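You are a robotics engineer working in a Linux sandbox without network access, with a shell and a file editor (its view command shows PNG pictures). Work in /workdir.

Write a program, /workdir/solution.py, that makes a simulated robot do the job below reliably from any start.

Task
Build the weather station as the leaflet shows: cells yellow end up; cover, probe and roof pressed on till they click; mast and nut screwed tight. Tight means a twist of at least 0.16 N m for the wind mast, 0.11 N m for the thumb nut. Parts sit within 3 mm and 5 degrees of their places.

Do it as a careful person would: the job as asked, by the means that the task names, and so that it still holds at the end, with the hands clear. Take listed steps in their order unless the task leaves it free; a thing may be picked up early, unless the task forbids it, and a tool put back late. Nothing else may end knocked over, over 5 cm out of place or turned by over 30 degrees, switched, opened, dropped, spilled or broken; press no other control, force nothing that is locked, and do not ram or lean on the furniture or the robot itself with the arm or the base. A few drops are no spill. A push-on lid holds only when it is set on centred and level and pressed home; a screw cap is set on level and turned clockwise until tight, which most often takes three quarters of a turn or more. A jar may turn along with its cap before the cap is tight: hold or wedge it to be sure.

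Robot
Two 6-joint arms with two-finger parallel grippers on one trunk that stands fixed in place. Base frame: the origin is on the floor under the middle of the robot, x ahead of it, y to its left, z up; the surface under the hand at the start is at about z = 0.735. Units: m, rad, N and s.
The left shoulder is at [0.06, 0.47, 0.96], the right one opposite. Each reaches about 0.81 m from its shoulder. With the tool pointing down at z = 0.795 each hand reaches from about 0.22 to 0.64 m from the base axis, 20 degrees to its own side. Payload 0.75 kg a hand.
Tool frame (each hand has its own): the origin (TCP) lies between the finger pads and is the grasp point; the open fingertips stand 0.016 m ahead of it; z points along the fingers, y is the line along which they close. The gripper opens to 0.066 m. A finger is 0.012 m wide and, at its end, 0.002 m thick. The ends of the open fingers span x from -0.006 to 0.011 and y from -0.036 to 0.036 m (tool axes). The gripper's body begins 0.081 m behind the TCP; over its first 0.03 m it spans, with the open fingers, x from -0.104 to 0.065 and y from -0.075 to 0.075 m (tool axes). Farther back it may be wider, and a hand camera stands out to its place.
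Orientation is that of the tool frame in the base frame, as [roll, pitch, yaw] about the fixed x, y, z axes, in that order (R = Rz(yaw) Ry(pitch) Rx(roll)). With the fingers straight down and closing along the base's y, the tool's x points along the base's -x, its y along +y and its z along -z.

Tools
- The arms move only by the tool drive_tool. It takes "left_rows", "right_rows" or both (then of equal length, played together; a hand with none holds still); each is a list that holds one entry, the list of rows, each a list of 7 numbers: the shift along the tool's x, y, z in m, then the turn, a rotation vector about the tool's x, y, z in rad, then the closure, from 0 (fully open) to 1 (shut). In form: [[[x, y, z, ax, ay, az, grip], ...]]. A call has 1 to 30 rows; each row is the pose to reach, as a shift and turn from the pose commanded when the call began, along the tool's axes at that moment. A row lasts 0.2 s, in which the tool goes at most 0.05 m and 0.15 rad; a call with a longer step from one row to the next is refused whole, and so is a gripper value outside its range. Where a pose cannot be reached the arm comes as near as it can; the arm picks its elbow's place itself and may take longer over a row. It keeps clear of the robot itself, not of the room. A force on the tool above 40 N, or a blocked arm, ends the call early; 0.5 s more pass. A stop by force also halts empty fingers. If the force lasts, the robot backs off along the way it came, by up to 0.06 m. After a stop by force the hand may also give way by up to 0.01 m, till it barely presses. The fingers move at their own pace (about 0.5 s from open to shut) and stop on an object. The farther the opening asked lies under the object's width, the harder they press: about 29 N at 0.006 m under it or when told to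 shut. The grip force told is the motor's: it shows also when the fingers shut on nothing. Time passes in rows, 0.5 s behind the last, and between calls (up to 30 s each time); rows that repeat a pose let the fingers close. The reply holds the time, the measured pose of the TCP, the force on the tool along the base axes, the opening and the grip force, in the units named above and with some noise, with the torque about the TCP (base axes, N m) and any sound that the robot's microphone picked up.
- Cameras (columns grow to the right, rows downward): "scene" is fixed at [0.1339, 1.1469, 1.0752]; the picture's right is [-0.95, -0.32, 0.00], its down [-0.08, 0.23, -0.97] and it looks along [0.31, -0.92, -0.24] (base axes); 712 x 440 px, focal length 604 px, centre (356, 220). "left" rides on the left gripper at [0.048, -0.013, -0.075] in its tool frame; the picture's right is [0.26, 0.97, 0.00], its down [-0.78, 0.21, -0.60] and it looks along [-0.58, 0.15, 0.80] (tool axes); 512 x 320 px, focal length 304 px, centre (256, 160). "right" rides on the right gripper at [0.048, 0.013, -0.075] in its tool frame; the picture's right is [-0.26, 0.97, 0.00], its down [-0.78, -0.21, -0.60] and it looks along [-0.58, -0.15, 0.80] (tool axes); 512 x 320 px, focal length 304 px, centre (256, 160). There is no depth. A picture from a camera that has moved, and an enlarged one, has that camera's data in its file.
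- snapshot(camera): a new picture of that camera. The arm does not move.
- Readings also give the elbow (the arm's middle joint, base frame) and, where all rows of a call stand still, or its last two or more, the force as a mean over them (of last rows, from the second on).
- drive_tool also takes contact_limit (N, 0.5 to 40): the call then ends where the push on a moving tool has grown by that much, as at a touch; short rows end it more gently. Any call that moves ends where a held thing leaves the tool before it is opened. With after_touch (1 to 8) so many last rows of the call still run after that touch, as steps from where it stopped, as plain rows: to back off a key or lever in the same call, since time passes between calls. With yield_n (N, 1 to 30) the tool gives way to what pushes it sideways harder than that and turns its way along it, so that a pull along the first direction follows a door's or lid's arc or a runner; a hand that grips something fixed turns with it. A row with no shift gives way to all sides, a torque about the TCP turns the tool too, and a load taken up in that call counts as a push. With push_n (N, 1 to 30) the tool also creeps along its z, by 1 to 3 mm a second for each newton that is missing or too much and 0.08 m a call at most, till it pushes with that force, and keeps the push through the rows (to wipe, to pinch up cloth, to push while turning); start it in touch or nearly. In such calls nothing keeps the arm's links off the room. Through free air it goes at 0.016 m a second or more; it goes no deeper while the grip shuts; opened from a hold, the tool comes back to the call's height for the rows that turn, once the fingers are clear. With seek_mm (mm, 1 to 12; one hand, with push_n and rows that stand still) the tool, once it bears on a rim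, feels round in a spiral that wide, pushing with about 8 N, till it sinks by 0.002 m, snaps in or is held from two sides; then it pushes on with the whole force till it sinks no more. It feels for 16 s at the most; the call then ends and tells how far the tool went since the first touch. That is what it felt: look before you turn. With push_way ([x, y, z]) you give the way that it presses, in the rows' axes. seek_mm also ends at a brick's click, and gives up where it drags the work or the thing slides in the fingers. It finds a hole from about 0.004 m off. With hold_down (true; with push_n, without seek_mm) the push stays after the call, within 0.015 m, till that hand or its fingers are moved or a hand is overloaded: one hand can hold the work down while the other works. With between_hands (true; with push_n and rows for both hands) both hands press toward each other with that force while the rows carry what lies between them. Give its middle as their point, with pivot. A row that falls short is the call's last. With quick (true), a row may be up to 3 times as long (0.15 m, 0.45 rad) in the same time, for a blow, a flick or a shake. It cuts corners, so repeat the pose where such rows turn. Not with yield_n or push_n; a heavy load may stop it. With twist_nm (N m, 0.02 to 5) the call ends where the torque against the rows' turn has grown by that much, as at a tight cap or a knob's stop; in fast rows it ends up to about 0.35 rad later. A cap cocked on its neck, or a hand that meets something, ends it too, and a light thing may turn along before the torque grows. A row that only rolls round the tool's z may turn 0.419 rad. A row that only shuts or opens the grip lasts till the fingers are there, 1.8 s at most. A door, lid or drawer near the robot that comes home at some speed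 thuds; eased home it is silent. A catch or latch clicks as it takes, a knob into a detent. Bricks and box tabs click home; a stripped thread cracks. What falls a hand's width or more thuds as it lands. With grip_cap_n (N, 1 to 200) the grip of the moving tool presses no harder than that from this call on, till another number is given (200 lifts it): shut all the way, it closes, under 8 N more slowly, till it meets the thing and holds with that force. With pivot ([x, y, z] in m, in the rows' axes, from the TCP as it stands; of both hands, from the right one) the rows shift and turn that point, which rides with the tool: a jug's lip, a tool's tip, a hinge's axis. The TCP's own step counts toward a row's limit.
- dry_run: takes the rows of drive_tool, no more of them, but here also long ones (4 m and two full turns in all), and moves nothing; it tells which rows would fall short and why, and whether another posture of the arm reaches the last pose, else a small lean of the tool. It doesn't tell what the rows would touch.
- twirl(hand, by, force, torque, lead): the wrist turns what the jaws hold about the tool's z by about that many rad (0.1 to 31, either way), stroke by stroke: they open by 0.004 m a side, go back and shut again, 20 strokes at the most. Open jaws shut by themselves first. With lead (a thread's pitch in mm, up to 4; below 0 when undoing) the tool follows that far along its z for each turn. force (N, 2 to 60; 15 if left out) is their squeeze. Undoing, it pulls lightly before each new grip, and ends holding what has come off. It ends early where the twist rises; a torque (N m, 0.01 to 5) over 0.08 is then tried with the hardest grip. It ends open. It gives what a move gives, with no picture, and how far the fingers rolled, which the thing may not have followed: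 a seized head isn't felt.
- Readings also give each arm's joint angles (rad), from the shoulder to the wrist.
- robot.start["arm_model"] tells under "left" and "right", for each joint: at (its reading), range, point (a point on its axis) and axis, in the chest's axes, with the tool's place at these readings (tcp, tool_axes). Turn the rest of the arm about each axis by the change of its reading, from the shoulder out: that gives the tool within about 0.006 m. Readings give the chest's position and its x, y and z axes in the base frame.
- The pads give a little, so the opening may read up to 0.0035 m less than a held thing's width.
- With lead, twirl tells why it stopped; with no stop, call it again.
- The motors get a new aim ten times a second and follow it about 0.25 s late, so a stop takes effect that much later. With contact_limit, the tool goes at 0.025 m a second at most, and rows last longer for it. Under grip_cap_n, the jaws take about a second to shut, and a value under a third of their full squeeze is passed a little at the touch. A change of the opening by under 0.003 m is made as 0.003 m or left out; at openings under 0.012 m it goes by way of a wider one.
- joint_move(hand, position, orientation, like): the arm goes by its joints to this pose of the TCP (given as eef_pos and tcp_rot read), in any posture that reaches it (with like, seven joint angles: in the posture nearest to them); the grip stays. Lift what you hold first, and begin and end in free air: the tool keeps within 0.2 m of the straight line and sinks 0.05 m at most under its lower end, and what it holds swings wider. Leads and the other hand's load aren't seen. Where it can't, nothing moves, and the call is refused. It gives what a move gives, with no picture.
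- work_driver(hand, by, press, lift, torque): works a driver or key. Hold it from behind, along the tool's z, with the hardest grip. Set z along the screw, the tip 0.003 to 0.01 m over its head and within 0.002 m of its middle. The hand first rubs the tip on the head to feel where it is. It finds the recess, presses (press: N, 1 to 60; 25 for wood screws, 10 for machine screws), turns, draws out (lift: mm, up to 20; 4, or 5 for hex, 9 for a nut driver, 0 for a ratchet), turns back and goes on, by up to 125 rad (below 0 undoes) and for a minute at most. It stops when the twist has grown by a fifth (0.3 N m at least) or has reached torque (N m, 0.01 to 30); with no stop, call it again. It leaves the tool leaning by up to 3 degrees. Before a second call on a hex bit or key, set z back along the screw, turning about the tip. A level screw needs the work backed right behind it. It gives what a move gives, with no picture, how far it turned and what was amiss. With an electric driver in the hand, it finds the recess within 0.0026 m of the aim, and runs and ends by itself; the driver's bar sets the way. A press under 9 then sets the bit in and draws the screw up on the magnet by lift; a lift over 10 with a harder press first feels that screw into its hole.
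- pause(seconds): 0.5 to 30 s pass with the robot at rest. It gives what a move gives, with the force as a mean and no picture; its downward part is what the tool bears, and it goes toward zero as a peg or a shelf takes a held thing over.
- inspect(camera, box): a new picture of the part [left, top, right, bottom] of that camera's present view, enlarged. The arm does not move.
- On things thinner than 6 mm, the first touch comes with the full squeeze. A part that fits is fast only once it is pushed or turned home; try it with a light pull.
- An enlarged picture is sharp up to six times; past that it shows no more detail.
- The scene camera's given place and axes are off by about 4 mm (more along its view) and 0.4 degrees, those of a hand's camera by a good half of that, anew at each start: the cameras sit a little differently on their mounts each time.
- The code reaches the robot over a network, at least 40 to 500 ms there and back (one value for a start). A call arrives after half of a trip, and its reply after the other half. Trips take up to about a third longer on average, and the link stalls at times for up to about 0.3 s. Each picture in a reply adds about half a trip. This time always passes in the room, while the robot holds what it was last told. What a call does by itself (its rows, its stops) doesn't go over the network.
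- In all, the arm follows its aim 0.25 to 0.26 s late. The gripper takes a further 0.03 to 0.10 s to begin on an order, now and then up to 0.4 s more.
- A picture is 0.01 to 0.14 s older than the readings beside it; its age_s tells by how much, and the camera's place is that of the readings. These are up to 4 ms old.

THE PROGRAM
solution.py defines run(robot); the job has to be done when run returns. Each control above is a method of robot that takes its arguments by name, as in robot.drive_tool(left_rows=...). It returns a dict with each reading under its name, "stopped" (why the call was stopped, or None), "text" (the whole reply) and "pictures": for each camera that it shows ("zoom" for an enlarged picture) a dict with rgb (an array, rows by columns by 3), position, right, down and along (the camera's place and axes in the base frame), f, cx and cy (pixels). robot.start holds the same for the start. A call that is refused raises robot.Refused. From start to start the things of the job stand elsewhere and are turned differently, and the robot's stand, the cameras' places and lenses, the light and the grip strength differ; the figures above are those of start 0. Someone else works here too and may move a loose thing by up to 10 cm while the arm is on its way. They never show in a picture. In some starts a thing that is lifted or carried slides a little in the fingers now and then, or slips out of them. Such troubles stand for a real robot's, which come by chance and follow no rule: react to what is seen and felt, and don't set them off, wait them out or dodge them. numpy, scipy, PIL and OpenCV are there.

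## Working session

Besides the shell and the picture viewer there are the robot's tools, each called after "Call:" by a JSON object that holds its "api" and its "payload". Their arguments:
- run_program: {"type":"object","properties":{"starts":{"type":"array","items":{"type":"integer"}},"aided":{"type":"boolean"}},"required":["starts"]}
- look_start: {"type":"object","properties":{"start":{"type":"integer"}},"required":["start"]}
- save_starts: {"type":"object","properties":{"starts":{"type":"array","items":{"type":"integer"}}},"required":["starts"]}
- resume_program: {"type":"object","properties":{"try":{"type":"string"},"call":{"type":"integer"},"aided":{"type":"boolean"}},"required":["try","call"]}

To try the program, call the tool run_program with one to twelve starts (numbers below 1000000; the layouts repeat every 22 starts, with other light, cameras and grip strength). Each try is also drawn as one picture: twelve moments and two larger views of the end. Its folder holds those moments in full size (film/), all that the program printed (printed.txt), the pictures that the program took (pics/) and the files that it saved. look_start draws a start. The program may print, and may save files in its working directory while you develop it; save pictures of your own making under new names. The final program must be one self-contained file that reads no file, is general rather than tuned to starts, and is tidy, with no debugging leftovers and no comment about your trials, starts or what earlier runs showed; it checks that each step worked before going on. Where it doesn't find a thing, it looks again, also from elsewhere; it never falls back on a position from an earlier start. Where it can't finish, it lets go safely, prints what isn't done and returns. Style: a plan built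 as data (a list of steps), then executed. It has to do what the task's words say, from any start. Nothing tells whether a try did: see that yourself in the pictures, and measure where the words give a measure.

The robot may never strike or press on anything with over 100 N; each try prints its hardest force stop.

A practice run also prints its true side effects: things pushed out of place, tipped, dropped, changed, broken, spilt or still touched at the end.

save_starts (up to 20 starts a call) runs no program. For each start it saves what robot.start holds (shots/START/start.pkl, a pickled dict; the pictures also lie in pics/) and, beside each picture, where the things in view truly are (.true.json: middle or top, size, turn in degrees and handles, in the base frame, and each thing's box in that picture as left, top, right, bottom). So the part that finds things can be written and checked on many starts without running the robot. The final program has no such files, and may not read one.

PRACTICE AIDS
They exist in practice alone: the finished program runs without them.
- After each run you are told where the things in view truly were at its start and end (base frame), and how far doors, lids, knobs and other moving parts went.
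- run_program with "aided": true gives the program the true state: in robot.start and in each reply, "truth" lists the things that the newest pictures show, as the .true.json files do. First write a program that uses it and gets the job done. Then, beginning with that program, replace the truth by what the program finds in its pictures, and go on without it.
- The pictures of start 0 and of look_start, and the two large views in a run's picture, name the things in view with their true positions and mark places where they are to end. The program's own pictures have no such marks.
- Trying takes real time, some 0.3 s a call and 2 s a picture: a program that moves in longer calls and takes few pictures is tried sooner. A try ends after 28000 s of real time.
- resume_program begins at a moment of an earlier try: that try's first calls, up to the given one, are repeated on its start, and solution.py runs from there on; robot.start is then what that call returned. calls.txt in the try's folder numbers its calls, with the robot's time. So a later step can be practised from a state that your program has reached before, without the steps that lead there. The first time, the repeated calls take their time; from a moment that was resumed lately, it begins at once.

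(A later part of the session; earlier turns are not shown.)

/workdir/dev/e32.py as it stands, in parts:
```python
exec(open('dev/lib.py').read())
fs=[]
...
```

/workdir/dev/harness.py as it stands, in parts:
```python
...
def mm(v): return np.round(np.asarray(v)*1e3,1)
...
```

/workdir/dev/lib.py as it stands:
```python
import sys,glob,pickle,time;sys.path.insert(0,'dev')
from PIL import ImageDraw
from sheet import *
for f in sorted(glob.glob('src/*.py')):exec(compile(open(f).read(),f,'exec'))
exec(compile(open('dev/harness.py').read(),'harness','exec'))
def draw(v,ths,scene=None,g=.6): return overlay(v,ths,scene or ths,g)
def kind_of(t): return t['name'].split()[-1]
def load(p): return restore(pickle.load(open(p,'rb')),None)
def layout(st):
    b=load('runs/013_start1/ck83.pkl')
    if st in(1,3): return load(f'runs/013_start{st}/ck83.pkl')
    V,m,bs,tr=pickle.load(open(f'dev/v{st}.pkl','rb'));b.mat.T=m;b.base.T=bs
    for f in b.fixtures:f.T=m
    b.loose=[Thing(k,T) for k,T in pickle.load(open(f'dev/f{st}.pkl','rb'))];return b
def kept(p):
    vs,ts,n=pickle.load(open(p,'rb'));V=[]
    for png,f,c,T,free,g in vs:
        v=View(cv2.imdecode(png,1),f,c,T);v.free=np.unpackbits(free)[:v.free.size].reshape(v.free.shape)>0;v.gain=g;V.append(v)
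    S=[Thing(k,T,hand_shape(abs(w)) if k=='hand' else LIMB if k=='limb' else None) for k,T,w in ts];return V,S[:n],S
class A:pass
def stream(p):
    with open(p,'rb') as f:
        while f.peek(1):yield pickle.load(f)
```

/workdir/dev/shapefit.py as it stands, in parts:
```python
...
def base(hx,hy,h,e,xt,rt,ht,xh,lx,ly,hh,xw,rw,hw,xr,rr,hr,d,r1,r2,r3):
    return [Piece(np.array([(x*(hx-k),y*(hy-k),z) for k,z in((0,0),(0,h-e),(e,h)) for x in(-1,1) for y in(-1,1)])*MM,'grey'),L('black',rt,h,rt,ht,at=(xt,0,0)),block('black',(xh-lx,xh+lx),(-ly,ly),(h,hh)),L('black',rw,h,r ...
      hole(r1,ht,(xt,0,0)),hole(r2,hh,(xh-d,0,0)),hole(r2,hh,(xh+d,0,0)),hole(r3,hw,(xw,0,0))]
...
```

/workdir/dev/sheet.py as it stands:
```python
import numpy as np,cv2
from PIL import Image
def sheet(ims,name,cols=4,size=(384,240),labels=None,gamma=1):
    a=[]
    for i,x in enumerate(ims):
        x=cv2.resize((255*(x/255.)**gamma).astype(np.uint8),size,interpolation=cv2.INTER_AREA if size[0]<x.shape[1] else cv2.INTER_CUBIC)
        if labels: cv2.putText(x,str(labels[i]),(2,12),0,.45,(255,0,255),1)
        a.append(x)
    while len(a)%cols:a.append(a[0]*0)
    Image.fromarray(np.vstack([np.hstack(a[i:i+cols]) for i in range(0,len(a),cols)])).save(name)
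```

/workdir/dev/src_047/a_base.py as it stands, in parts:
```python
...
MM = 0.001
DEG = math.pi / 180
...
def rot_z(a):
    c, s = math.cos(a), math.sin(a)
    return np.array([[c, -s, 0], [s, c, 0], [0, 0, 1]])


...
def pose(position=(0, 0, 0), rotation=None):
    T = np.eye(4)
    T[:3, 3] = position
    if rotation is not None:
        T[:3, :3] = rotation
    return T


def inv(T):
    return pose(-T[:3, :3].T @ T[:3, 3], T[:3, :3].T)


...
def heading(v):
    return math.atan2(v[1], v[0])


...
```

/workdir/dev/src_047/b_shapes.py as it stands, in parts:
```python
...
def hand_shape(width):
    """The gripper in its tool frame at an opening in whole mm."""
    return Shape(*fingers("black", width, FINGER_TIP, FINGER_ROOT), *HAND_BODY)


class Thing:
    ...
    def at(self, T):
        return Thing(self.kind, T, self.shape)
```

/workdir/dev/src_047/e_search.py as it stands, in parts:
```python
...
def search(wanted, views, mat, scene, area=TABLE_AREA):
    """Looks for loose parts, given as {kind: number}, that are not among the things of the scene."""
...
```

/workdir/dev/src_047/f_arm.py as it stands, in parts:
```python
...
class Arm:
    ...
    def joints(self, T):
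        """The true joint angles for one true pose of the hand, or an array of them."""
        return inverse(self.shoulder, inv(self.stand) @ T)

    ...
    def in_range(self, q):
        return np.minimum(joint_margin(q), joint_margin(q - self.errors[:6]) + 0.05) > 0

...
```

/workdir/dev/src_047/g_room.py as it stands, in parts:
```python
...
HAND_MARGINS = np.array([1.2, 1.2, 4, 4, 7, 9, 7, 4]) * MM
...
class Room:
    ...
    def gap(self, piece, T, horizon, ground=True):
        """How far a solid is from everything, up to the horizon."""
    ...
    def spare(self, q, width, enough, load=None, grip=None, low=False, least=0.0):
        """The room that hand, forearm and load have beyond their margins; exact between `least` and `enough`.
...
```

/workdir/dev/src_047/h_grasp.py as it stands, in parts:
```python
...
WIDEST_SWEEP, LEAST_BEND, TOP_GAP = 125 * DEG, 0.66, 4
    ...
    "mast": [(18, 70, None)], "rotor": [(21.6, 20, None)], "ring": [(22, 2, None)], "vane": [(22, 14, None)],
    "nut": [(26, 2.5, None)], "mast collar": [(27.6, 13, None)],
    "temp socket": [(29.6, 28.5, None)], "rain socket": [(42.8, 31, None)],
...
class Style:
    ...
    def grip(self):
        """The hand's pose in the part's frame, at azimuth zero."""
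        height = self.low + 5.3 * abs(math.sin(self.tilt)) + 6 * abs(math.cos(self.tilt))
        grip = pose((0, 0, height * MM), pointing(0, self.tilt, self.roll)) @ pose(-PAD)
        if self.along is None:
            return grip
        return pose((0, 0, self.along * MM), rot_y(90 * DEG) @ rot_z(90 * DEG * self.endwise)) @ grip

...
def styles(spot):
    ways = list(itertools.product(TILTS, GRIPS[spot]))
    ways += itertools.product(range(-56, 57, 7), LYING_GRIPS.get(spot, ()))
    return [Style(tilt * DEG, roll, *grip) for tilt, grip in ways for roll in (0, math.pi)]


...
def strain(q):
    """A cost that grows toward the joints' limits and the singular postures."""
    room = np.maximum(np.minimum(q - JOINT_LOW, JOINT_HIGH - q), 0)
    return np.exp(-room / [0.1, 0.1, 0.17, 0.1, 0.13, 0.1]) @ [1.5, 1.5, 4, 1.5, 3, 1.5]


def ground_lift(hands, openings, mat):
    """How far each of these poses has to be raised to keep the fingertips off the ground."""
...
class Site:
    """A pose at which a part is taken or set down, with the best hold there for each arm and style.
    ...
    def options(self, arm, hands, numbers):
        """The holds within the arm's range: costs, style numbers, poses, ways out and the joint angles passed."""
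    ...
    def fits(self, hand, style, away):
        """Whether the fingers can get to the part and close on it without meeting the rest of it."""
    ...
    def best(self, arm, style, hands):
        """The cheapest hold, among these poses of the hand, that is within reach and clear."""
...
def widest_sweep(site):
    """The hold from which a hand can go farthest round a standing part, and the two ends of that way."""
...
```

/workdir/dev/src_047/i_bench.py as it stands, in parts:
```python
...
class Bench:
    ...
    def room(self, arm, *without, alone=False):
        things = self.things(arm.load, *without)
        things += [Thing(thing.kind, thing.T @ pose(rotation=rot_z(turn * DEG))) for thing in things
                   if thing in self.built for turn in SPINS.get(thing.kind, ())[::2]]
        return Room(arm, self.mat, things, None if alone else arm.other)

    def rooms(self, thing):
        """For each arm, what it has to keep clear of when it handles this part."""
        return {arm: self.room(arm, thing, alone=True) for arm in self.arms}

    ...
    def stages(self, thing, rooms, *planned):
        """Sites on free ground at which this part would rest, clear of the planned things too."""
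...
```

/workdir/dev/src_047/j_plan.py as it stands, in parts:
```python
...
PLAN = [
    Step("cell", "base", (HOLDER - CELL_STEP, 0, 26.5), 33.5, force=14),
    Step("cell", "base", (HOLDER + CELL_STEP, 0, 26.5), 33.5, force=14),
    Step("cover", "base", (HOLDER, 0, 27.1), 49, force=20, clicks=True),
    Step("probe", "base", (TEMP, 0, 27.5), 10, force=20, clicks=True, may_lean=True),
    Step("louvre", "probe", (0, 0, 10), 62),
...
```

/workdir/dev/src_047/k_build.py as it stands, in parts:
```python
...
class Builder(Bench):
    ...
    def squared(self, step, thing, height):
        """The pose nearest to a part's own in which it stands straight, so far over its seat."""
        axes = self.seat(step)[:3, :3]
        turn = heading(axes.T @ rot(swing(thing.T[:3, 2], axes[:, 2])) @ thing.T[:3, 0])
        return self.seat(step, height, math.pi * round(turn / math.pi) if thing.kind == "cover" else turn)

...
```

View /workdir/pics/a.png

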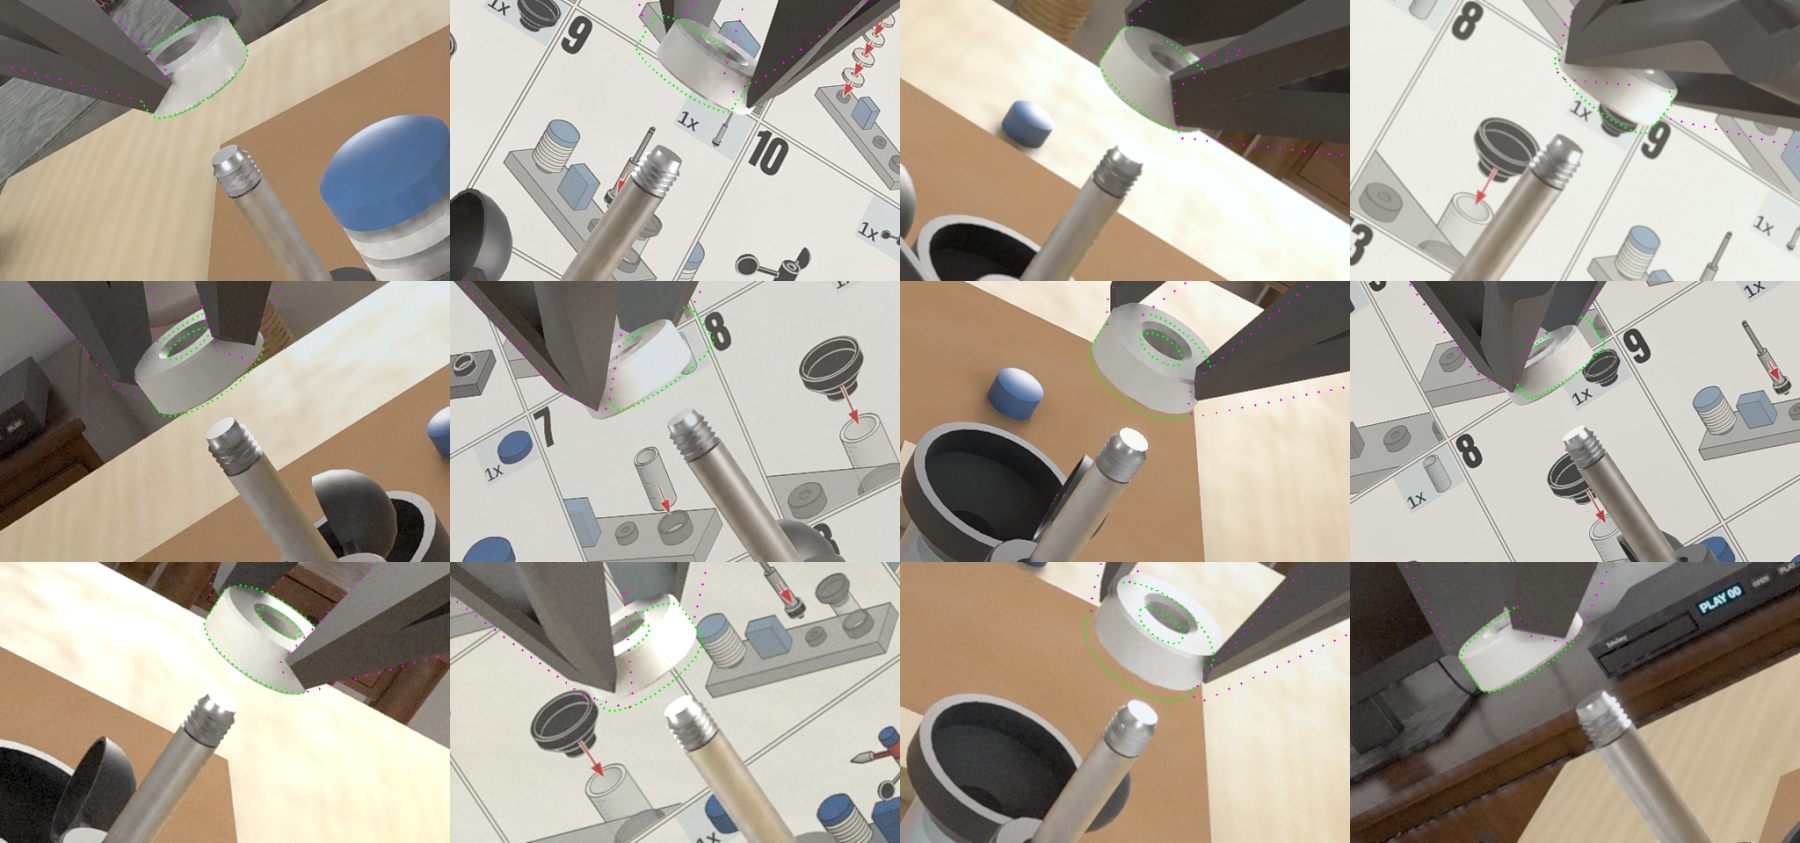

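```bash
cd /workdir && export OMP_NUM_THREADS=1 OPENBLAS_NUM_THREADS=1; ls runs/047_start89/ck* ; grep -vE "swoop|  low|trials" runs/047_start103/log.txt | grep -B6 -A3 -E "TROUBLE" | cut -c1-220 | head -90; sed -n '/^def resting/,/^$/p' src/e_search.py; sed -n '/^def checkpoint/,/^def overlay/p' dev/harness.py
```

```text
runs/047_start89/ck1025.pkl
runs/047_start89/ck136.pkl
runs/047_start89/ck179.pkl
runs/047_start89/ck312.pkl
runs/047_start89/ck365.pkl
runs/047_start89/ck421.pkl
runs/047_start89/ck472.pkl
runs/047_start89/ck524.pkl
runs/047_start89/ck570.pkl
runs/047_start89/ck617.pkl
runs/047_start89/ck693.pkl
runs/047_start89/ck738.pkl
runs/047_start89/ck783.pkl
runs/047_start89/ck87.pkl
runs/047_start89/ck967.pkl
  track 0.83 base [-0.9 -0.   0. ]mm [-0.  0.  0.]deg slips [ 0.9 -0.1] [1.2 0.3] [-0.1 -0.4]
measure (0.8313953488372093, 143) 0.76 (0.8463768115942029, 292) in hand [ 0.4 -0.2 -1.3]mm [-0.1 -0.3  0.4]deg
aligned True [ 0.3  0.6 38. ]
lowered False False [-2.6  0.6 32.8]
  track 0.88 base [-0.4  0.1  0. ]mm [-0.   0.  -0.1]deg slips [0.9 0.4] [ 0.8 -0.2] [-1.  -0.9]
measure (0.78125, 125) 0.70 (0.8727272727272727, 336) in hand [-4.1 -1.2  1.9]mm [ 1.1 -7.4 -0.6]deg
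TROUBLE cell the cell cannot be set down as it is held
down [ 0.5 -0.2 -0.2]mm [ 0.  -0.4 -0.2]deg
base [0.28, 0.69]
stock 15 {} [('nut', np.float64(0.48)), ('rotor', np.float64(0.43)), ('cell', np.float64(0.43))]
--
  sight (0.9183673469387755, 45) 0.92 [ 0.1  0.2 -0. ]
  STROKE 25 FIRM a=-50 0.23 miss [0.9 0.  1.1] end [-0.9 -1.4  0.4] 16.80 at [-1.1  1.1  5.8]
  sight (0.9387755102040817, 46) 0.94 [ 0.5 -0.2  0.1]
  STROKE 26 FIRM a=-50 0.16 miss [ 0.7  0.2 -0. ] end [-1.  -2.6  0.3] 16.60 at [-0.9  1.6  5.9]
  track 0.82 base [1.2 0.3 0. ]mm [ 0.   0.  -0.3]deg slips [ 0.1 -0.4] [ 1.7 -1.2]
check mast 0.73 [ 0.4 -0.8  0.4] 0.23
TROUBLE mast no hand can turn the mast
base [0.13, 0.77]
stock 4 {} [('nut', np.float64(0.44)), ('rotor', np.float64(0.43))]
== checkpoint 1130 stock real=3409 cpu=146 sim=2974
  track 0.81 base [ 0.3 -0.6  0. ]mm [0.  0.  0.1]deg slips [ 0.7 -0.4] [ 1.1 -0.7]
check mast 0.67 [ 0.4 -0.6  0.3] 0.17
TROUBLE mast no hand can turn the mast
base [0.16, 0.76]
stock 4 {} [('rotor', np.float64(0.42)), ('nut', np.float64(0.41))]
== checkpoint 1222 stock real=3545 cpu=164 sim=3177
  track 0.77 base [0.3 0.1 0. ]mm [0.  0.  0.2]deg slips [0.6 0. ] [ 0.8 -0.2]
check mast 0.70 [ 0.4 -0.9  0.6] 0.29
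TROUBLE mast no hand can turn the mast
base [0.12, 0.75]
stock 4 {} [('rotor', np.float64(0.43)), ('nut', np.float64(0.41))]
== checkpoint 1315 stock real=3705 cpu=182 sim=3383
--
examine vane [0.79 0.79 0.8  0.8  0.79 0.79] [-0.8  0.9 -0.1]mm [ 1.7 -1.2 -0.4]deg [454.3 -63.7 764.5] 0.61
hold left 48.00 Style(tilt=0.8377580409572782, roll=0, span=22, low=14, azimuth=None, along=None, endwise=False) 1.09 direct
pre (0.8709677419354839, 27) 0.81 [ 0.3 -0.3  0.8]mm [-0.   0.   0.2]deg
shut 20.70 22 [ 0.6  0.9 -0.5]mm [ 0.3 -0.1 -0.1]deg
FORCED DROP 0.37 [357.6 -65.6 969.2]
  [1518] {} None heard: thud
TROUBLE vane dropped
base [0.17, 0.73]
stock 2 {} [('vane', np.float64(0.48)), ('nut', np.float64(0.45))]
== checkpoint 1607 stock real=4597 cpu=214 sim=4097
def resting(kind, rotation, place):
    """The pose in which a part, turned so, has its middle over `place` and its lowest point at its height."""
    shape = SHAPES[kind]
    middle = rotation @ shape.middle
    return pose(np.asarray(place) - [middle[0], middle[1], (shape.points @ rotation[2]).min()], rotation)

def resting_belief(thing, mat, shift):
    """A prior for a part that rests where it was last thought to be, give or take `shift`."""
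    tip = 0.2 if on_edge(thing, mat) or 0.15 < abs(thing.T[2, 2]) < 0.99 or thing.kind in UNEVEN else 0.03
    return belief(thing, (shift, shift, 3 * MM), (tip, tip, 0.2))

def checkpoint(b,tag=''):
    pickle.dump(state(b),open(f'ck{PX.n}.pkl','wb'));say(f'== checkpoint {PX.n} {tag} real={time.time()-T0:.0f} cpu={time.process_time():.0f} sim={PX.clock:.0f}')
T0=time.time()
def overlay(v,ths,scene,g=.65):
```

```bash
cd /workdir && export OMP_NUM_THREADS=1 OPENBLAS_NUM_THREADS=1; cat > dev/e33.py <<'E'
exec(open('dev/lib.py').read())
b=load('runs/047_start89/ck1025.pkl');V,(t,h),S=kept('runs/047_start89/o1098_hover_ring.pkl');H=[s for s in S if s.kind=='hand'][0].T
arm=b.arms[0];ring=[x for x in b.loose if x.kind=='ring'][0];ring.T=t.T;arm.load=ring;arm.grip=inv(H)@t.T
st=[s for s in styles('ring') if abs(s.tilt-28*DEG)<.01 and not s.roll][0]
print(mm(arm.grip[:3,3]),mm(inv(st.grip)[:3,3]),arm.grip[:3,2],inv(st.grip)[:3,2])
turns=[pose(rotation=rot_z(turn*DEG)) for turn in range(0,360,5)]
for s in b.stages(ring,{arm:b.room(arm,alone=True)}):
    hands=s.thing.T@turns@inv(arm.grip)
    o=s.options(arm,hands,np.full(len(hands),s.styles.index(st)))
    print(mm(s.thing.T[:3,3]),arm.in_range(arm.joints(hands)).sum(),len(o[0]),mm(ground_lift(hands,np.full(72,st.opening),b.mat).min()),s.fits(hands[0],st,np.array([0,0,-.045])),s.best(arm,st,hands).cost)
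print('--- 103')
for ck in ['ck1130','ck1222','ck1315']:
    b=load(f'runs/047_start103/{ck}.pkl');step=PLAN[11];thing=b.built[-1];print(thing.kind,mm(thing.T[:3,3]))
    for spot in ['mast','mast collar']:
        try:
            hold,back,forth=widest_sweep(Site(thing.at(b.squared(step,thing,0.)),b.rooms(thing),spot=spot));print(spot,hold.arm.name,hold.style.tilt/DEG,back/DEG,forth/DEG)
        except Trouble as e:print(spot,e)
E
python3 dev/e33.py; grep -hE "^wind" runs/04[4-7]_*/log.txt | grep collar | awk '{print $4,$5,$6-$7}' | sort -k3 -n | uniq -c; grep -E "^wind|STROKE" runs/047_start103/log.txt | sed -n 26,45p
```

```text
[13.3  1.  17.2] [ 8.1  0.  17.6] [-0.87 -0.05 -0.48] [-0.47  0.   -0.88]
[360.    0.  735.6] 23 69 0.0 True inf
[420.  200.  744.6] 35 99 0.0 True inf
[ 420.  -230.   744.6] 0 0 0.0 True inf
[420.  420.  744.6] 43 116 0.0 True inf
[ 440.  -450.   735.6] 0 0 0.0 True inf
--- 103
mast [593.7  14.6 772.6]
mast left 44.0 33.0 -33.0
mast collar left 66.0 3.0 -6.0
mast [593.8  14.2 772.2]
mast left 44.0 33.0 -33.0
mast collar left 66.0 3.0 -6.0
mast [593.8  14.1 772.4]
mast left 44.0 30.000000000000004 -33.0
mast collar left 66.0 3.0 -6.0
      1 left 61.00 9
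      2 left 66.00 9
      1 left 57.00 18
     11 left 61.00 18
      2 right 66.00 18
      1 left 61.00 21
      3 left 66.00 21
      1 left 51.00 24
      1 left 61.00 24
      1 left 66.00 24
      2 right 66.00 24
      7 left 66.00 27
      1 right 66.00 27
      1 left 66.00 30
      2 left 51.00 36
      1 left 51.00 45
      2 left 51.00 48
  STROKE 25 FIRM a=-50 0.23 miss [0.9 0.  1.1] end [-0.9 -1.4  0.4] 16.80 at [-1.1  1.1  5.8]
  STROKE 26 FIRM a=-50 0.16 miss [ 0.7  0.2 -0. ] end [-1.  -2.6  0.3] 16.60 at [-0.9  1.6  5.9]
wind mast collar left 66.00 3.00 -6.00 [0. 0. 0.]
  STROKE 1 FIRM a=-9 0.53 miss [-0.8  0.9 -0.3] end [0.1 0.  0.1] 26.70 at [1.3 0.2 0.7]
  STROKE 2 FIRM a=-9 0.44 miss [ 0.9 -0.9 -0.6] end [ 1.1 -0.  -0.2] 26.50 at [ 1.1 -0.   0.7]
  STROKE 3 FIRM a=-8 0.53 miss [-0.3 -0.1  0.5] end [-1.  -0.1  0.1] 26.70 at [1.  0.1 0.6]
  STROKE 4 FIRM a=-9 0.47 miss [-0.2  0.8 -0.6] end [ 0.1  0.3 -0.3] 26.50 at [1.  0.1 0.8]
  STROKE 5 FIRM a=-9 0.44 miss [ 1.9  0.5 -0. ] end [ 0.   0.  -0.2] 26.50 at [ 0.6 -0.   0.5]
  STROKE 6 FIRM a=-9 0.46 miss [ 0.6 -1.4 -0.3] end [ 0.   0.  -0.4] 26.50 at [ 0.2 -0.1  0.5]
  STROKE 7 FIRM a=-9 0.50 miss [ 0.3 -0.3  0.3] end [-0.4  0.3 -0.1] 26.50 at [ 0.6 -0.1  0.6]
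  STROKE 8 FIRM a=-9 0.49 miss [-1.4 -0.2 -0.4] end [-0.5  0.2 -0.1] 26.70 at [0.6 0.  0.9]
wind nut left 51.00 33.00 -33.00 [ 0.  -0.   8.2]
  STROKE 1  a=-66 -0.25 miss [ 0.  -1.2 -0.6] end [ 0.1 -0.7 -0.2] 24.60 at [-0.6  0.2  8.1]
  STROKE 2  a=-66 0.02 miss [-0.7  0.3 -0.9] end [-0.7 -1.6 -0.1] 24.60 at [-0.7  0.6  7.8]
  STROKE 3  a=-66 0.01 miss [ 0.8 -2.  -0.2] end [ 0.6 -0.9  0.1] 24.60 at [-0.7  0.3  7.8]
  STROKE 4  a=-66 0.04 miss [-0.5  0.5  1.7] end [-0.7 -1.6  0. ] 24.80 at [-0.6  0.6  7.5]
  STROKE 5  a=-66 0.01 miss [-0.4 -0.1  1.1] end [-0.1 -1.1  0.1] 25.10 at [-0.5  0.2  7.2]
  STROKE 6  a=-66 0.02 miss [0.  0.3 0.7] end [-0.6 -1.6 -0.2] 24.80 at [-0.5  0.4  6.9]
  STROKE 7  a=-66 0.06 miss [ 0.3 -0.6  0.1] end [ 0.  -0.9 -0.1] 24.60 at [-0.5  0.7  6.7]
  STROKE 8  a=-66 0.05 miss [-0.1  0.4  0.8] end [-0.1 -1.8 -0. ] 24.60 at [-0.3  0.5  6.6]
```

```bash
cd /workdir && export OMP_NUM_THREADS=1 OPENBLAS_NUM_THREADS=1; grep -E "^wind mast collar" runs/04[4-7]_*/log.txt | awk '$6-$7<10'; cat > dev/e34.py <<'E'
exec(open('dev/lib.py').read())
b=load(sys.argv[1]);step=PLAN[11];thing=b.built[-1];print(thing.kind,mm(thing.T[:3,3]),heading(b.base.T[:3,0])/DEG,[(t.kind,mm(t.middle)) for t in b.loose])
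site=Site(thing.at(b.squared(step,thing,0.)),b.rooms(thing),spot='mast collar');axis=site.thing.T[:3,3];st=3*DEG
for arm,style in itertools.product(site.rooms,site.styles):
    if style.tilt<40*DEG or style.tilt>82*DEG:continue
    az=heading(axis-arm.shoulder)+np.arange(-30,31)*st
    hands=np.array([pose(axis,rot_z(a)) for a in az])@style.grip;qs=arm.joints(hands);s=''
    g=np.abs(np.gradient(qs,axis=0)).max(1);room=site.rooms[arm]
    for q,gg,H in zip(qs,g,hands):
        if not arm.in_range(q):s+=' ';continue
        gaps=[room.gap(p,H,.05)-m for p,m in zip(hand_shape(round(style.opening/MM)).solids,HAND_MARGINS)]
        s+=str(np.argmin(gaps)) if min(gaps)<-2*MM else '-' if min(gaps)<0 else '+' if min(gaps)<2*MM else 'L' if room.spare(q,style.opening,2*MM)<2*MM else 's' if strain(q)>1.6 else 'b' if q[2]<LEAST_BEND else 'g' if gg>3*st else '#'
    if s.strip():print(arm.name[0],round(style.tilt/DEG),int(bool(style.roll)),'|'+s+'|',site.fits(hands[30],style,np.array([0,0,-.045])))
E
python3 dev/e34.py runs/047_start103/ck1130.pkl
```

```text
runs/044_start81/log.txt:wind mast collar left 61.00 3.00 -6.00 [0. 0. 0.]
runs/046_start77/log.txt:wind mast collar left 66.00 3.00 -6.00 [0. 0. 0.]
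runs/047_start103/log.txt:wind mast collar left 66.00 3.00 -6.00 [0. 0. 0.]
mast [593.7  14.6 772.6] -90.40550040678657 [('vane', array([455.6, -64.4, 764.6])), ('ring', array([ 478.1, -335.9,  749.7])), ('nut', array([ 598.4, -421.9,  741.7])), ('rotor', array([ 738.9, -331.2,  759.9]))]
l 40 0 |                    2222200000000000000-+                    | False
l 40 1 |                   6333333333   1111111-++                   | False
l 44 0 |                  772222222222220000000-+#s                  | False
l 44 1 |                  66333333333   1111111-+#s                  | True
l 48 0 |                  772222222222220000000-+##                  | False
l 48 1 |                 6663333333333 31111111-+##s                 | True
l 51 0 |                 77222222222     000000-+##s                 | True
l 51 1 |                 66533333333     111111-+##s                 | True
l 54 0 |                 5552222222       00000-+###                 | True
l 54 1 |                 6655333333       11111-+###                 | True
l 57 0 |                 5555222222       00000-+###                 | True
l 57 1 |                 6555333333       11111-+###                 | True
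l 61 0 |                 55552222222     000000-+###                 | True
l 61 1 |                 55663333333     11166666666                 | True
l 66 0 |                 555522222         000-+####                 | True
l 66 1 |                 556663444         666666666                 | True
l 73 0 |                  5552444           0-++###                  | True
l 73 1 |                  566666             66666                   | True
l 80 0 |                    544               777                    | True
l 80 1 |                    666               66                     | True
r 40 0 |                          333333333                          | False
r 40 1 |                        22222   22222                        | False
r 44 0 |                       333333444444444                       | False
r 44 1 |                      2222222   4444444                      | True
r 48 0 |                     3333333344444444444                     | False
r 48 1 |                     222222224  44444444                     | True
r 51 0 |                     3333333334444444444                     | True
r 51 1 |                    2222222222 4444444444                    | True
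r 54 0 |                    -3333333     44444444                    | True
r 54 1 |                    -2622222     44444444                    | True
r 57 0 |                    -333333       4444444                    | True
r 57 1 |                    -666666       4444444                    | True
r 61 0 |                    #+-3333       4444444                    | True
r 61 1 |                    6666666       2244444                    | True
r 66 0 |                    ###+333       3333444                    | True
r 66 1 |                    6666666       6666666                    | True
r 73 0 |                     ###+           7733                     | True
r 73 1 |                     6666           6666                     | True
r 80 0 |                       7             7                       | True
```

```bash
cd /workdir && export OMP_NUM_THREADS=1 OPENBLAS_NUM_THREADS=1; cat > dev/e35.py <<'E'
exec(open('dev/lib.py').read())
import re
rows=[]
for d in sorted(glob.glob('runs/04[3-7]_*')):
    cks=sorted(glob.glob(d+'/ck*.pkl'),key=lambda p:int(re.search(r'ck(\d+)',p).group(1)))
    if not cks:continue
    b=load(cks[0]);e=load(cks[-1]);n=int(d.split('start')[1])
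    rows.append((n%22,n,*np.round(b.base.T[:2,3]*1e3),round(heading(b.base.T[:3,0])/DEG,1),*np.round((e.base.T[:2,3]-b.base.T[:2,3])*1e3)))
for r in sorted(rows):print(*r,end=' | ')
E
python3 dev/e35.py
```

```text
0 0 538.0 151.0 -89.8 -58.0 39.0 | 0 66 538.0 151.0 -89.9 -3.0 2.0 | 0 66 538.0 151.0 -89.8 -61.0 41.0 | 0 88 538.0 151.0 -89.9 -1.0 -2.0 | 1 1 539.0 100.0 -90.0 -81.0 67.0 | 1 67 539.0 100.0 -90.0 -3.0 -3.0 | 1 67 540.0 101.0 -90.0 -85.0 55.0 | 1 89 540.0 100.0 -89.9 -1.0 -2.0 | 2 2 534.0 108.0 -89.5 -78.0 61.0 | 2 68 535.0 108.0 -89.5 -5.0 -1.0 | 2 90 535.0 108.0 -89.5 -1.0 -2.0 | 3 69 539.0 51.0 -90.0 -4.0 -0.0 | 3 91 538.0 50.0 -90.1 -1.0 -3.0 | 4 48 540.0 51.0 -90.2 -3.0 -2.0 | 4 70 540.0 50.0 -90.2 0.0 -6.0 | 5 49 543.0 -52.0 -90.1 -1.0 0.0 | 5 71 543.0 -51.0 -90.0 -0.0 0.0 | 6 72 542.0 51.0 -90.1 -6.0 -1.0 | 6 94 541.0 51.0 -90.1 0.0 -1.0 | 7 73 534.0 57.0 -89.1 -0.0 -1.0 | 7 95 534.0 56.0 -89.1 -3.0 -2.0 | 8 52 544.0 52.0 -89.8 -1.0 13.0 | 8 74 543.0 52.0 -89.8 -4.0 10.0 | 8 96 544.0 51.0 -89.9 3.0 -2.0 | 9 53 545.0 100.0 -89.8 -10.0 -12.0 | 9 75 545.0 100.0 -89.7 -87.0 68.0 | 9 75 545.0 100.0 -89.7 -1.0 -5.0 | 9 97 545.0 100.0 -89.7 -4.0 -4.0 | 10 76 538.0 53.0 -89.6 -10.0 3.0 | 10 98 538.0 53.0 -89.6 0.0 -0.0 | 11 77 589.0 51.0 -89.8 -2.0 2.0 | 12 56 547.0 46.0 -90.5 0.0 -1.0 | 12 78 547.0 46.0 -90.6 -2.0 1.0 | 12 100 546.0 46.0 -90.5 -5.0 -1.0 | 13 57 544.0 103.0 -89.5 -3.0 -2.0 | 13 79 544.0 102.0 -89.5 -4.0 -3.0 | 13 101 544.0 102.0 -89.5 0.0 -3.0 | 14 58 544.0 -49.0 -90.4 -2.0 2.0 | 14 80 543.0 -49.0 -90.4 0.0 0.0 | 14 102 544.0 -49.0 -90.4 -1.0 -3.0 | 15 59 594.0 47.0 -90.2 -4.0 -14.0 | 15 81 594.0 47.0 -90.3 -2.0 -0.0 | 15 103 594.0 47.0 -90.3 2.0 0.0 | 16 60 589.0 4.0 -89.5 2.0 1.0 | 16 82 589.0 4.0 -89.5 0.0 2.0 | 16 104 589.0 5.0 -89.5 0.0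 1.0 | 17 61 546.0 51.0 -90.0 1.0 1.0 | 17 83 546.0 50.0 -90.0 -2.0 1.0 | 17 105 545.0 49.0 -90.0 -0.0 -1.0 | 18 62 539.0 51.0 -89.5 1.0 0.0 | 18 84 539.0 51.0 -89.5 -3.0 -0.0 | 18 106 538.0 51.0 -89.6 -0.0 1.0 | 19 63 534.0 48.0 -90.3 1.0 -3.0 | 19 85 535.0 48.0 -90.3 -4.0 2.0 | 
```

```bash
cd /workdir && sed -n 1,321p src/e_search.py
```

```text
# ------------------------------------------------------------ finding things

VOXEL = 3 * MM
TABLE_HEIGHT, TABLE_AREA = 0.735, np.array([[0.20, -0.57], [0.80, 0.72]])
# The ways a part may rest: (tip about x, tip about y, yaw steps, degrees that they span).
UPRIGHT, UPSIDE_DOWN = (0, 0, 1, 360), (180, 0, 1, 360)
RESTS = {
    "cell": [UPRIGHT, (0, 90, 16, 360), UPSIDE_DOWN],
    "cover": [(90, 0, 12, 180), (0, 90, 12, 180), (0, 0, 12, 180)],
    "probe": [UPRIGHT, (0, 90, 32, 360)],
    "louvre": [UPRIGHT, UPSIDE_DOWN],
    "roof": [UPRIGHT, (160, 0, 6, 360)],
    "tube": [UPRIGHT, (0, 90, 12, 180)],
    "funnel": [UPRIGHT, (0, 59, 12, 360), UPSIDE_DOWN],
    "mast": [UPRIGHT] + [(0, tip, 40, 360) for tip in (106, 95, 84, 72, 60, 48, 36)],
    "rotor": [(0, 0, 12, 120), (180, 0, 12, 120)],
    "ring": [UPRIGHT, (0, 40, 6, 360), (0, 90, 4, 180)],
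    "vane": [(0, 0, 48, 360), (80, 0, 48, 360), (-80, 0, 48, 360)],
    "nut": [UPRIGHT, (0, 90, 8, 360), UPSIDE_DOWN],
}
UNEVEN = ("mast", "vane")       # parts that lie at a slant on level ground
SCALE_START, SCALE_PITCH = 19.3 * MM, 4.52 * MM     # the eleven marks on the tube


def telling_colours(kind):
    """The colours by which a part is sought; small bits of steel are no help."""
    return sorted({p.finish for p in SHAPES[kind].solids if p.colour != "steel" or p.radius > 30 * MM})


def resting(kind, rotation, place):
    """The pose in which a part, turned so, has its middle over `place` and its lowest point at its height."""
    shape = SHAPES[kind]
    middle = rotation @ shape.middle
    return pose(np.asarray(place) - [middle[0], middle[1], (shape.points @ rotation[2]).min()], rotation)


def gather_votes(views, colours, area, heights):
    """For each colour, how much of it the views show at each voxel: arrays by z, y and x."""
    size = tuple(int(n) for n in (area[1] - area[0]) / VOXEL)
    total = np.zeros((len(heights), size[1], size[0], len(colours) + 1), np.float32)
    for view in views:
        rgb = cv2.GaussianBlur(view.rgb, (0, 0), 0.7) * view.gain
        layers = np.dstack([likeness(rgb, c) * view.free for c in colours] + [view.free]).astype(np.float32)
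        lens = np.array([[view.f, 0, view.centre[0] - 0.5], [0, view.f, view.centre[1] - 0.5], [0, 0, 1]])
        for k, z in enumerate(heights):
            M = lens @ inv(view.T)[:3] @ [[VOXEL, 0, area[0, 0]], [0, VOXEL, area[0, 1]], [0, 0, z], [0, 0, 1]]
            depth = (M[2, 0] * np.arange(size[0]) + M[2, 1] * np.arange(size[1])[:, None] + M[2, 2])[..., None]
            weight = np.where(depth > 0.05, 0.09 / (0.03 + depth ** 2), 0).astype(np.float32)
            total[k] += weight * cv2.warpPerspective(layers, M, size, flags=cv2.INTER_LINEAR | cv2.WARP_INVERSE_MAP)
    return {c: total[..., k] / (total[..., -1] + 0.2) for k, c in enumerate(colours)}


@functools.cache
def stencils(kind):
    """For each way of resting: its rotation, and weighted voxels in and around the part."""
    shape, found, chance = SHAPES[kind], [], np.random.default_rng(0)
    low, high = shape.points.min(0) - 9 * MM, shape.points.max(0) + 9 * MM
    cloud = chance.uniform(low, high, (30000, 3))
    gap, groups = shape.distance(cloud), []
    colours = telling_colours(kind)
    for colour in colours:
        own = np.min([p.distance(cloud) for p in shape.solids if p.finish == colour], 0)
        groups += [(colour, cloud[own < 0.2 * MM][:120 // len(colours)], 1 / len(colours)),
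                   (colour, cloud[(gap > 4 * MM) & (own < 9 * MM)][:200 // len(colours)], -1 / len(colours))]
    for about_x, about_y, steps, span in RESTS[kind]:
        for yaw in np.arange(steps) * span / steps:
            R = rot_z(yaw * DEG) @ rot_y(about_y * DEG) @ rot_x(about_x * DEG)
            entries = []
            for colour, points, weight in groups:
                cells = np.round(apply(resting(kind, R, (0, 0, -VOXEL / 2)), points) / VOXEL).astype(int)
                cells = cells[(cells[:, 2] >= 0) & (cells[:, 2] < 25)]
                entries += [(colour, cell, weight / len(cells)) for cell in cells]
            found.append((R, entries))
    return found


def likely_poses(kind, votes, area, mat, count):
    """The poses on the mat or the table at which the votes look most like this part."""
    pad, found = 36, []
    colours = telling_colours(kind)
    padded = {c: np.pad(votes[c], ((0, 0), (pad, pad), (pad, pad))) for c in colours}
    rows, columns = next(iter(votes.values())).shape[1:]
    places = np.dstack(np.meshgrid(np.arange(columns), np.arange(rows))) * VOXEL + area[0]
    off_mat = mat.shape.distance(apply(inv(mat.T), np.dstack([places, np.full((rows, columns), mat.middle[2])])))
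    for lift, allowed in ((0, off_mat > -4 * MM), (3, off_mat < 15 * MM)):
        seeds = np.any([votes[c][lift:lift + 16].max(0) > 0.4 for c in colours], 0)
        v, u = np.nonzero(allowed & ndimage.maximum_filter(seeds, 1 + 2 * int(SHAPES[kind].radius / 3 / VOXEL)))
        index = np.ravel_multi_index((lift, v + pad, u + pad), next(iter(padded.values())).shape)
        for R, entries in stencils(kind) if len(index) else ():
            score = np.zeros(len(index), np.float32)
            for colour, (x, y, z), weight in entries:
                score += weight * padded[colour].ravel()[index + (z * (rows + 2 * pad) + y) * (columns + 2 * pad) + x]
            for _ in range(count):
                best = np.argmax(score)
                ground = mat.T[2, 3] - MAT_THICKNESS + lift * VOXEL
                found.append((float(score[best]), resting(kind, R, np.r_[places[v[best], u[best]], ground])))
                score[np.hypot(v - v[best], u - u[best]) < 7] = -1
    spots = []
    for score, T in sorted(found, key=lambda item: -item[0]):
        thing = Thing(kind, T)
        spot = next((s for s in spots if norm((s[0].middle - thing.middle)[:2]) < 22 * MM), None)
        alike = [t.T for t in spot or () if norm(t.T[2] - T[2]) < 0.002]      # these rest the same way
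        if score > 0.12 and spot is None and len(spots) < count:
            spots.append([thing])
        elif score > 0.12 and spot and len(spot) < 7 and len(alike) < 2 \
                and all(A[:3, 0] @ T[:3, 0] + A[:3, 2] @ T[:3, 2] < 0.3 for A in alike):
            spot.append(thing)
    return [thing for spot in spots for thing in spot]


def home_poses(kind, mat):
    turns = (0, math.pi) if kind == "vane" else (0,) if kind in HOMES else ()
    return [Thing(kind, mat.T @ pose(np.array(HOMES[kind][1]) * MM, rot_z(turn))) for turn in turns]


def heights_over_ground(points, mat):
    local = apply(inv(mat.T), points)
    on_mat = (np.abs(local[..., :2]) < mat.shape.points[:, :2].max(0)).all(-1)
    return local[..., 2] + np.where(on_mat, 0, MAT_THICKNESS)


def at_home(thing, mat):
    """Whether a part stands in its holder."""
    return thing.kind in HOMES and lean(thing.T) < 15 * DEG \
        and norm(apply(inv(mat.T), thing.T[:3, 3]) - np.array(HOMES[thing.kind][1]) * MM) < 8 * MM


def on_edge(thing, mat):
    """Whether a part lies across the mat's edge."""
    return np.ptp(heights_over_ground(apply(thing.T, thing.shape.points) * [1, 1, 0], mat)) > 0.8 * MAT_THICKNESS


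def resting_belief(thing, mat, shift):
    """A prior for a part that rests where it was last thought to be, give or take `shift`."""
    tip = 0.2 if on_edge(thing, mat) or 0.15 < abs(thing.T[2, 2]) < 0.99 or thing.kind in UNEVEN else 0.03
    return belief(thing, (shift, shift, 3 * MM), (tip, tip, 0.2))


def grounded_belief(thing, mat):
    """A prior for a part that has been fitted roughly; one that seems to rest squarely is first set so."""
    up = thing.T[2, :3]
    square = np.eye(3)[np.argmax(np.abs(up))] * np.sign(up[np.argmax(np.abs(up))])
    if thing.kind != "cover" and abs(square[2]) < 0.5:
        square = unit(up * [1, 1, 0])
    if on_edge(thing, mat) or thing.kind in UNEVEN or at_home(thing, mat) or square @ up < math.cos(13 * DEG):
        return resting_belief(thing, mat, 2 * MM)
    thing.T = turned(thing.T, swing(thing.T[:3, :3] @ square, UP), thing.middle)
    thing.T[2, 3] -= heights_over_ground(apply(thing.T, thing.shape.points), mat).min()
    return belief(thing, (2 * MM, 2 * MM, 0.8 * MM), (0.003, 0.003, 0.1))


def best_views(thing, views, count):
    """The views that show most of a thing."""
    points = apply(thing.T, thing.shape.skin[::max(1, len(thing.shape.skin) // 60)])
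    worth = [view.shows(view.project(points)).mean() ** 2 * view.f / view.depth(thing.middle)
             if view.depth(thing.middle) > 0.05 else 0 for view in views]
    return [views[i] for i in np.argsort(worth)[::-1][:count] if worth[i] > 0.15 * max(worth)]


def colouring(thing, views, scene, unseen=0.0):
    """How well the pixels that a thing would cover have its colours, from 0 to 1."""
    shares = {}
    for view in views:
        eye, around = view.eye, in_line(view.eye, thing, scene)
        corners = view.project(apply(thing.T, thing.shape.points))
        pixels = np.dstack(np.meshgrid(*np.linspace(corners.min(0), corners.max(0), 22).T)).reshape(-1, 2)
        pixels = pixels[view.shows(pixels)]
        if len(pixels) == 0:
            continue
        pieces, rays = [(p, thing.T) for p in thing.shape.solids] + around, view.rays(pixels)
        entries = np.array([p.entry((eye - T[:3, 3]) @ T[:3, :3], rays @ T[:3, :3]) for p, T in pieces])
        front, rgb = np.where(np.isfinite(entries.min(0)), entries.argmin(0), -1), view.colours(pixels[None])[0]
        for k, piece in enumerate(thing.shape.solids):
            if piece.colour != "steel":
                shares.setdefault(piece.finish, []).extend(likeness(rgb[front == k], piece.finish))
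    means = [np.mean(share) for share in shares.values() if len(share) > 8]
    return float(np.prod(means)) ** (1 / len(means)) if means else unseen


def cover_sense(cover, view):
    """Above zero if the cover shows a rim round a hollow at its foot, or none at its head; zero if no end shows."""
    ways, half = circle(1, 0, 48), cover.shape.points.max(0)
    ways /= np.abs(ways).max(1, keepdims=True)
    for sign, end in ((1, 0 * UP), (-1, half * UP)):
        pixels = view.project(apply(cover.T, np.array([end + ways * (half - inset * MM) for inset in (1.8, 5.5)])))
        if sign * unit(apply(cover.T, end) - view.eye) @ cover.T[:3, 2] > 0.35 and view.shows(pixels).all():
            rim, inside = np.log(view.colours(pixels)[..., 2] + 6.0).mean(1)
            return sign * (rim - inside - 0.14)
    return 0.0


def tube_sense(tube, view):
    """Above zero if the tube's scale runs up to its head, below zero if it stops short; zero if it does not show."""
    phases, round_it = np.arange(-0.5, 10.5, 1 / 16), circle(17 * MM, 0, 72)
    near = round_it[round_it @ unit(apply(inv(tube.T), view.eye) * [1, 1, 0]) > 3 * MM]
    pixels = view.project(apply(tube.T, near + (SCALE_START + SCALE_PITCH * phases)[:, None, None] * UP))
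    light = np.log(view.colours(pixels).mean(-1) + 6.0)
    dark = ndimage.uniform_filter1d(ndimage.black_tophat(light, (9, 1)), 3, axis=1) * view.shows(pixels).all(0)
    marks = (dark * np.exp(2j * math.pi * phases)[:, None]).reshape(11, 16, -1).mean(1)
    marks = (marks * np.exp(-1j * np.angle(marks[:7].sum(0)))).real
    middle, head = max(zip(np.median(marks[:7], 0), np.median(marks[8:], 0)))
    note("  scale", middle * 100, head * 100)
    return head - 0.3 * middle if middle > 0.012 else 0.0


def back_to_front(thing, views):
    """Whether a part that looks alike from both ends shows by its details that the ends have been mixed up."""
    sense = {"cover": cover_sense, "tube": tube_sense}.get(thing.kind)
    return bool(sense) and sum(sense(thing, view) for view in views) < 0


def turn_over(thing):
    """Swaps a part's two ends."""
    thing.T = turned(thing.T, math.pi * thing.T[:3, 1], thing.middle)


def overlap(a, b):
    """How deep two things reach into each other; below zero if there is a gap between them."""
    if norm(a.middle - b.middle) > a.shape.radius + b.shape.radius + 20 * MM:
        return -20 * MM
    return max(-x.shape.distance(apply(inv(x.T) @ y.T, np.vstack([y.shape.skin, y.shape.middle]))).min()
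               for x, y in ((a, b), (b, a)))


def clear_votes(votes, corner, thing):
    """Takes away the votes on, over and under a known thing."""
    taken = np.zeros(next(iter(votes.values())).shape[1:], np.uint8)
    for piece in thing.shape.solids:
        cells = np.round((apply(thing.T, piece.points)[:, :2] - corner) / VOXEL).astype(np.int32)
        cv2.fillConvexPoly(taken, cv2.convexHull(cells), 1)
    for volume in votes.values():
        volume[:, ndimage.maximum_filter(taken, 11 if thing.kind == "leaflet" else 3) > 0] = 0


def rate(thing, views, mat, scene):
    """Fits a guess at a resting part to the views; returns how believable it is, from 0 to 1."""
    views = best_views(thing, views, 7)
    if len(views) < 2 or colouring(thing, views, scene) < 0.2:
        return 0.0
    rough = thing.kind in ("cover", "funnel", "mast") and not at_home(thing, mat)
    reaches = (12, 10, 8) * rough + (6, 4, 2.5, 1.5, 1)
    support, _ = fit({thing: resting_belief(thing, mat, 8 * MM)}, views, scene, reaches)[thing]
    gap = 0 if at_home(thing, mat) else heights_over_ground(apply(thing.T, thing.shape.skin), mat).min()
    usual = 0.8 if thing.T[2, 2] < -0.5 else 1.0
    return usual * support * colouring(thing, views, scene) / (1 + (gap / (7 * MM)) ** 2)


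def search(wanted, views, mat, scene, area=TABLE_AREA):
    """Looks for loose parts, given as {kind: number}, that are not among the things of the scene."""
    colours = sorted({colour for kind in wanted for colour in telling_colours(kind)})
    heights = mat.T[2, 3] - MAT_THICKNESS + VOXEL * (0.5 + np.arange(28))
    votes = gather_votes(views, colours, area, heights)
    found = []
    for homes_only, least in ((True, 0.3), (False, 0.55), (False, 0.38), (True, 0.18), (False, 0.18)):
        known = scene + found
        solid = [thing for thing in known if thing.kind not in HOLDERS]
        for thing in solid:
            clear_votes(votes, area[0], thing)
        missing = {kind: number - sum(t.kind == kind for t in found) for kind, number in wanted.items()}
        guesses = [thing for kind, number in missing.items() if number for thing in
                   (home_poses(kind, mat) if homes_only else likely_poses(kind, votes, area, mat, number + 2))]
        rated = [(rate(thing, views, mat, known), k, thing) for k, thing in enumerate(guesses)]
        for rating, _, thing in sorted(rated, reverse=True):
            if rating > least and missing[thing.kind] and all(overlap(thing, other) < 4 * MM for other in solid):
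                missing[thing.kind] -= 1
                thing.rating = rating  # dev
                found.append(thing)
                solid.append(thing)
    return found


def balance(views):
    """The gains that give the mat, which fills most of the work area, its usual colour."""
    area = np.array(list(itertools.product(np.linspace(0.44, 0.68, 25), np.linspace(-0.35, 0.45, 80), [TABLE_HEIGHT])))
    pixels = [view.project(area)[view.shows(view.project(area))] for view in views]
    rgb = np.vstack([view.colours(p[None])[0] / view.gain for view, p in zip(views, pixels) if len(p)])
    usual = np.median(rgb, 0)
    for _ in range(4):
        usual = np.median(rgb[np.linalg.norm(rgb - usual, axis=1) < 0.25 * norm(usual)], 0)
    return (np.array([134, 95, 62]) / usual).astype(np.float32)


def find_mat(views):
    votes = gather_votes(views, ["mat"], TABLE_AREA, [TABLE_HEIGHT + MAT_THICKNESS])["mat"][0]
    labels, count = ndimage.label(ndimage.binary_opening(votes > 0.5, iterations=3))
    if count == 0:
        raise Trouble("the mat is nowhere to be seen")
    cells = np.argwhere(labels == 1 + np.argmax(np.bincount(labels.ravel())[1:]))[:, ::-1]
    corners = cv2.boxPoints(cv2.minAreaRect(cells.astype(np.float32))) * VOXEL + TABLE_AREA[0]
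    along = max(corners[1] - corners[0], corners[2] - corners[1], key=norm)
    middle = np.r_[corners.mean(0), TABLE_HEIGHT + MAT_THICKNESS]
    mat = Thing("mat", pose(middle, rot_z(heading(along * -np.sign(along[1])))))
    fit({mat: belief(mat, 10 * MM, 0.02)}, views, (), (14, 9, 5, 3, 2))
    return mat


def find_base(views, mat, built):
    """Finds the station's base by the grey rim of its top; the parts `built` on it are given in its frame."""
    size, found = SHAPES["base"].solids[0].points.max(0), []
    votes = gather_votes(views, ["grey"], TABLE_AREA, [mat.T[2, 3] + size[2]])["grey"][0]
    grid = np.dstack(np.mgrid[-58:59, -58:59][::-1]) * VOXEL
    for yaw in np.arange(0, 180, 3) * DEG:
        outside = (np.abs(grid @ rot_z(yaw)[:2, :2]) - size[:2]).max(-1)
        stencil = np.where(np.abs(outside) < 12 * MM, -np.sign(outside), 0).astype(np.float32)
        _, score, _, place = cv2.minMaxLoc(cv2.filter2D(votes, -1, stencil, borderType=cv2.BORDER_CONSTANT))
        found.append((score, yaw, place))
    _, yaw, place = max(found)
    rated = []
    for turn in (yaw, yaw + math.pi):
        base = Thing("base", pose(np.r_[np.array(place) * VOXEL + TABLE_AREA[0], mat.T[2, 3]], rot_z(turn)))
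        prior = belief(base, (10 * MM, 10 * MM, MM), (FIXED, FIXED, 0.05))
        riders = [thing.at(base.T @ thing.T) for thing in built]
        support = fit({base: prior}, best_views(base, views, 16), riders, (8, 5, 3, 2, 1), riders=riders)
        rated.append((support[base][0], turn, base))
    note("base", [round(r[0], 2) for r in rated])
    support, _, base = max(rated)
    if support < 0.45:
        raise Trouble("the station's base is nowhere to be seen")
    return base
```

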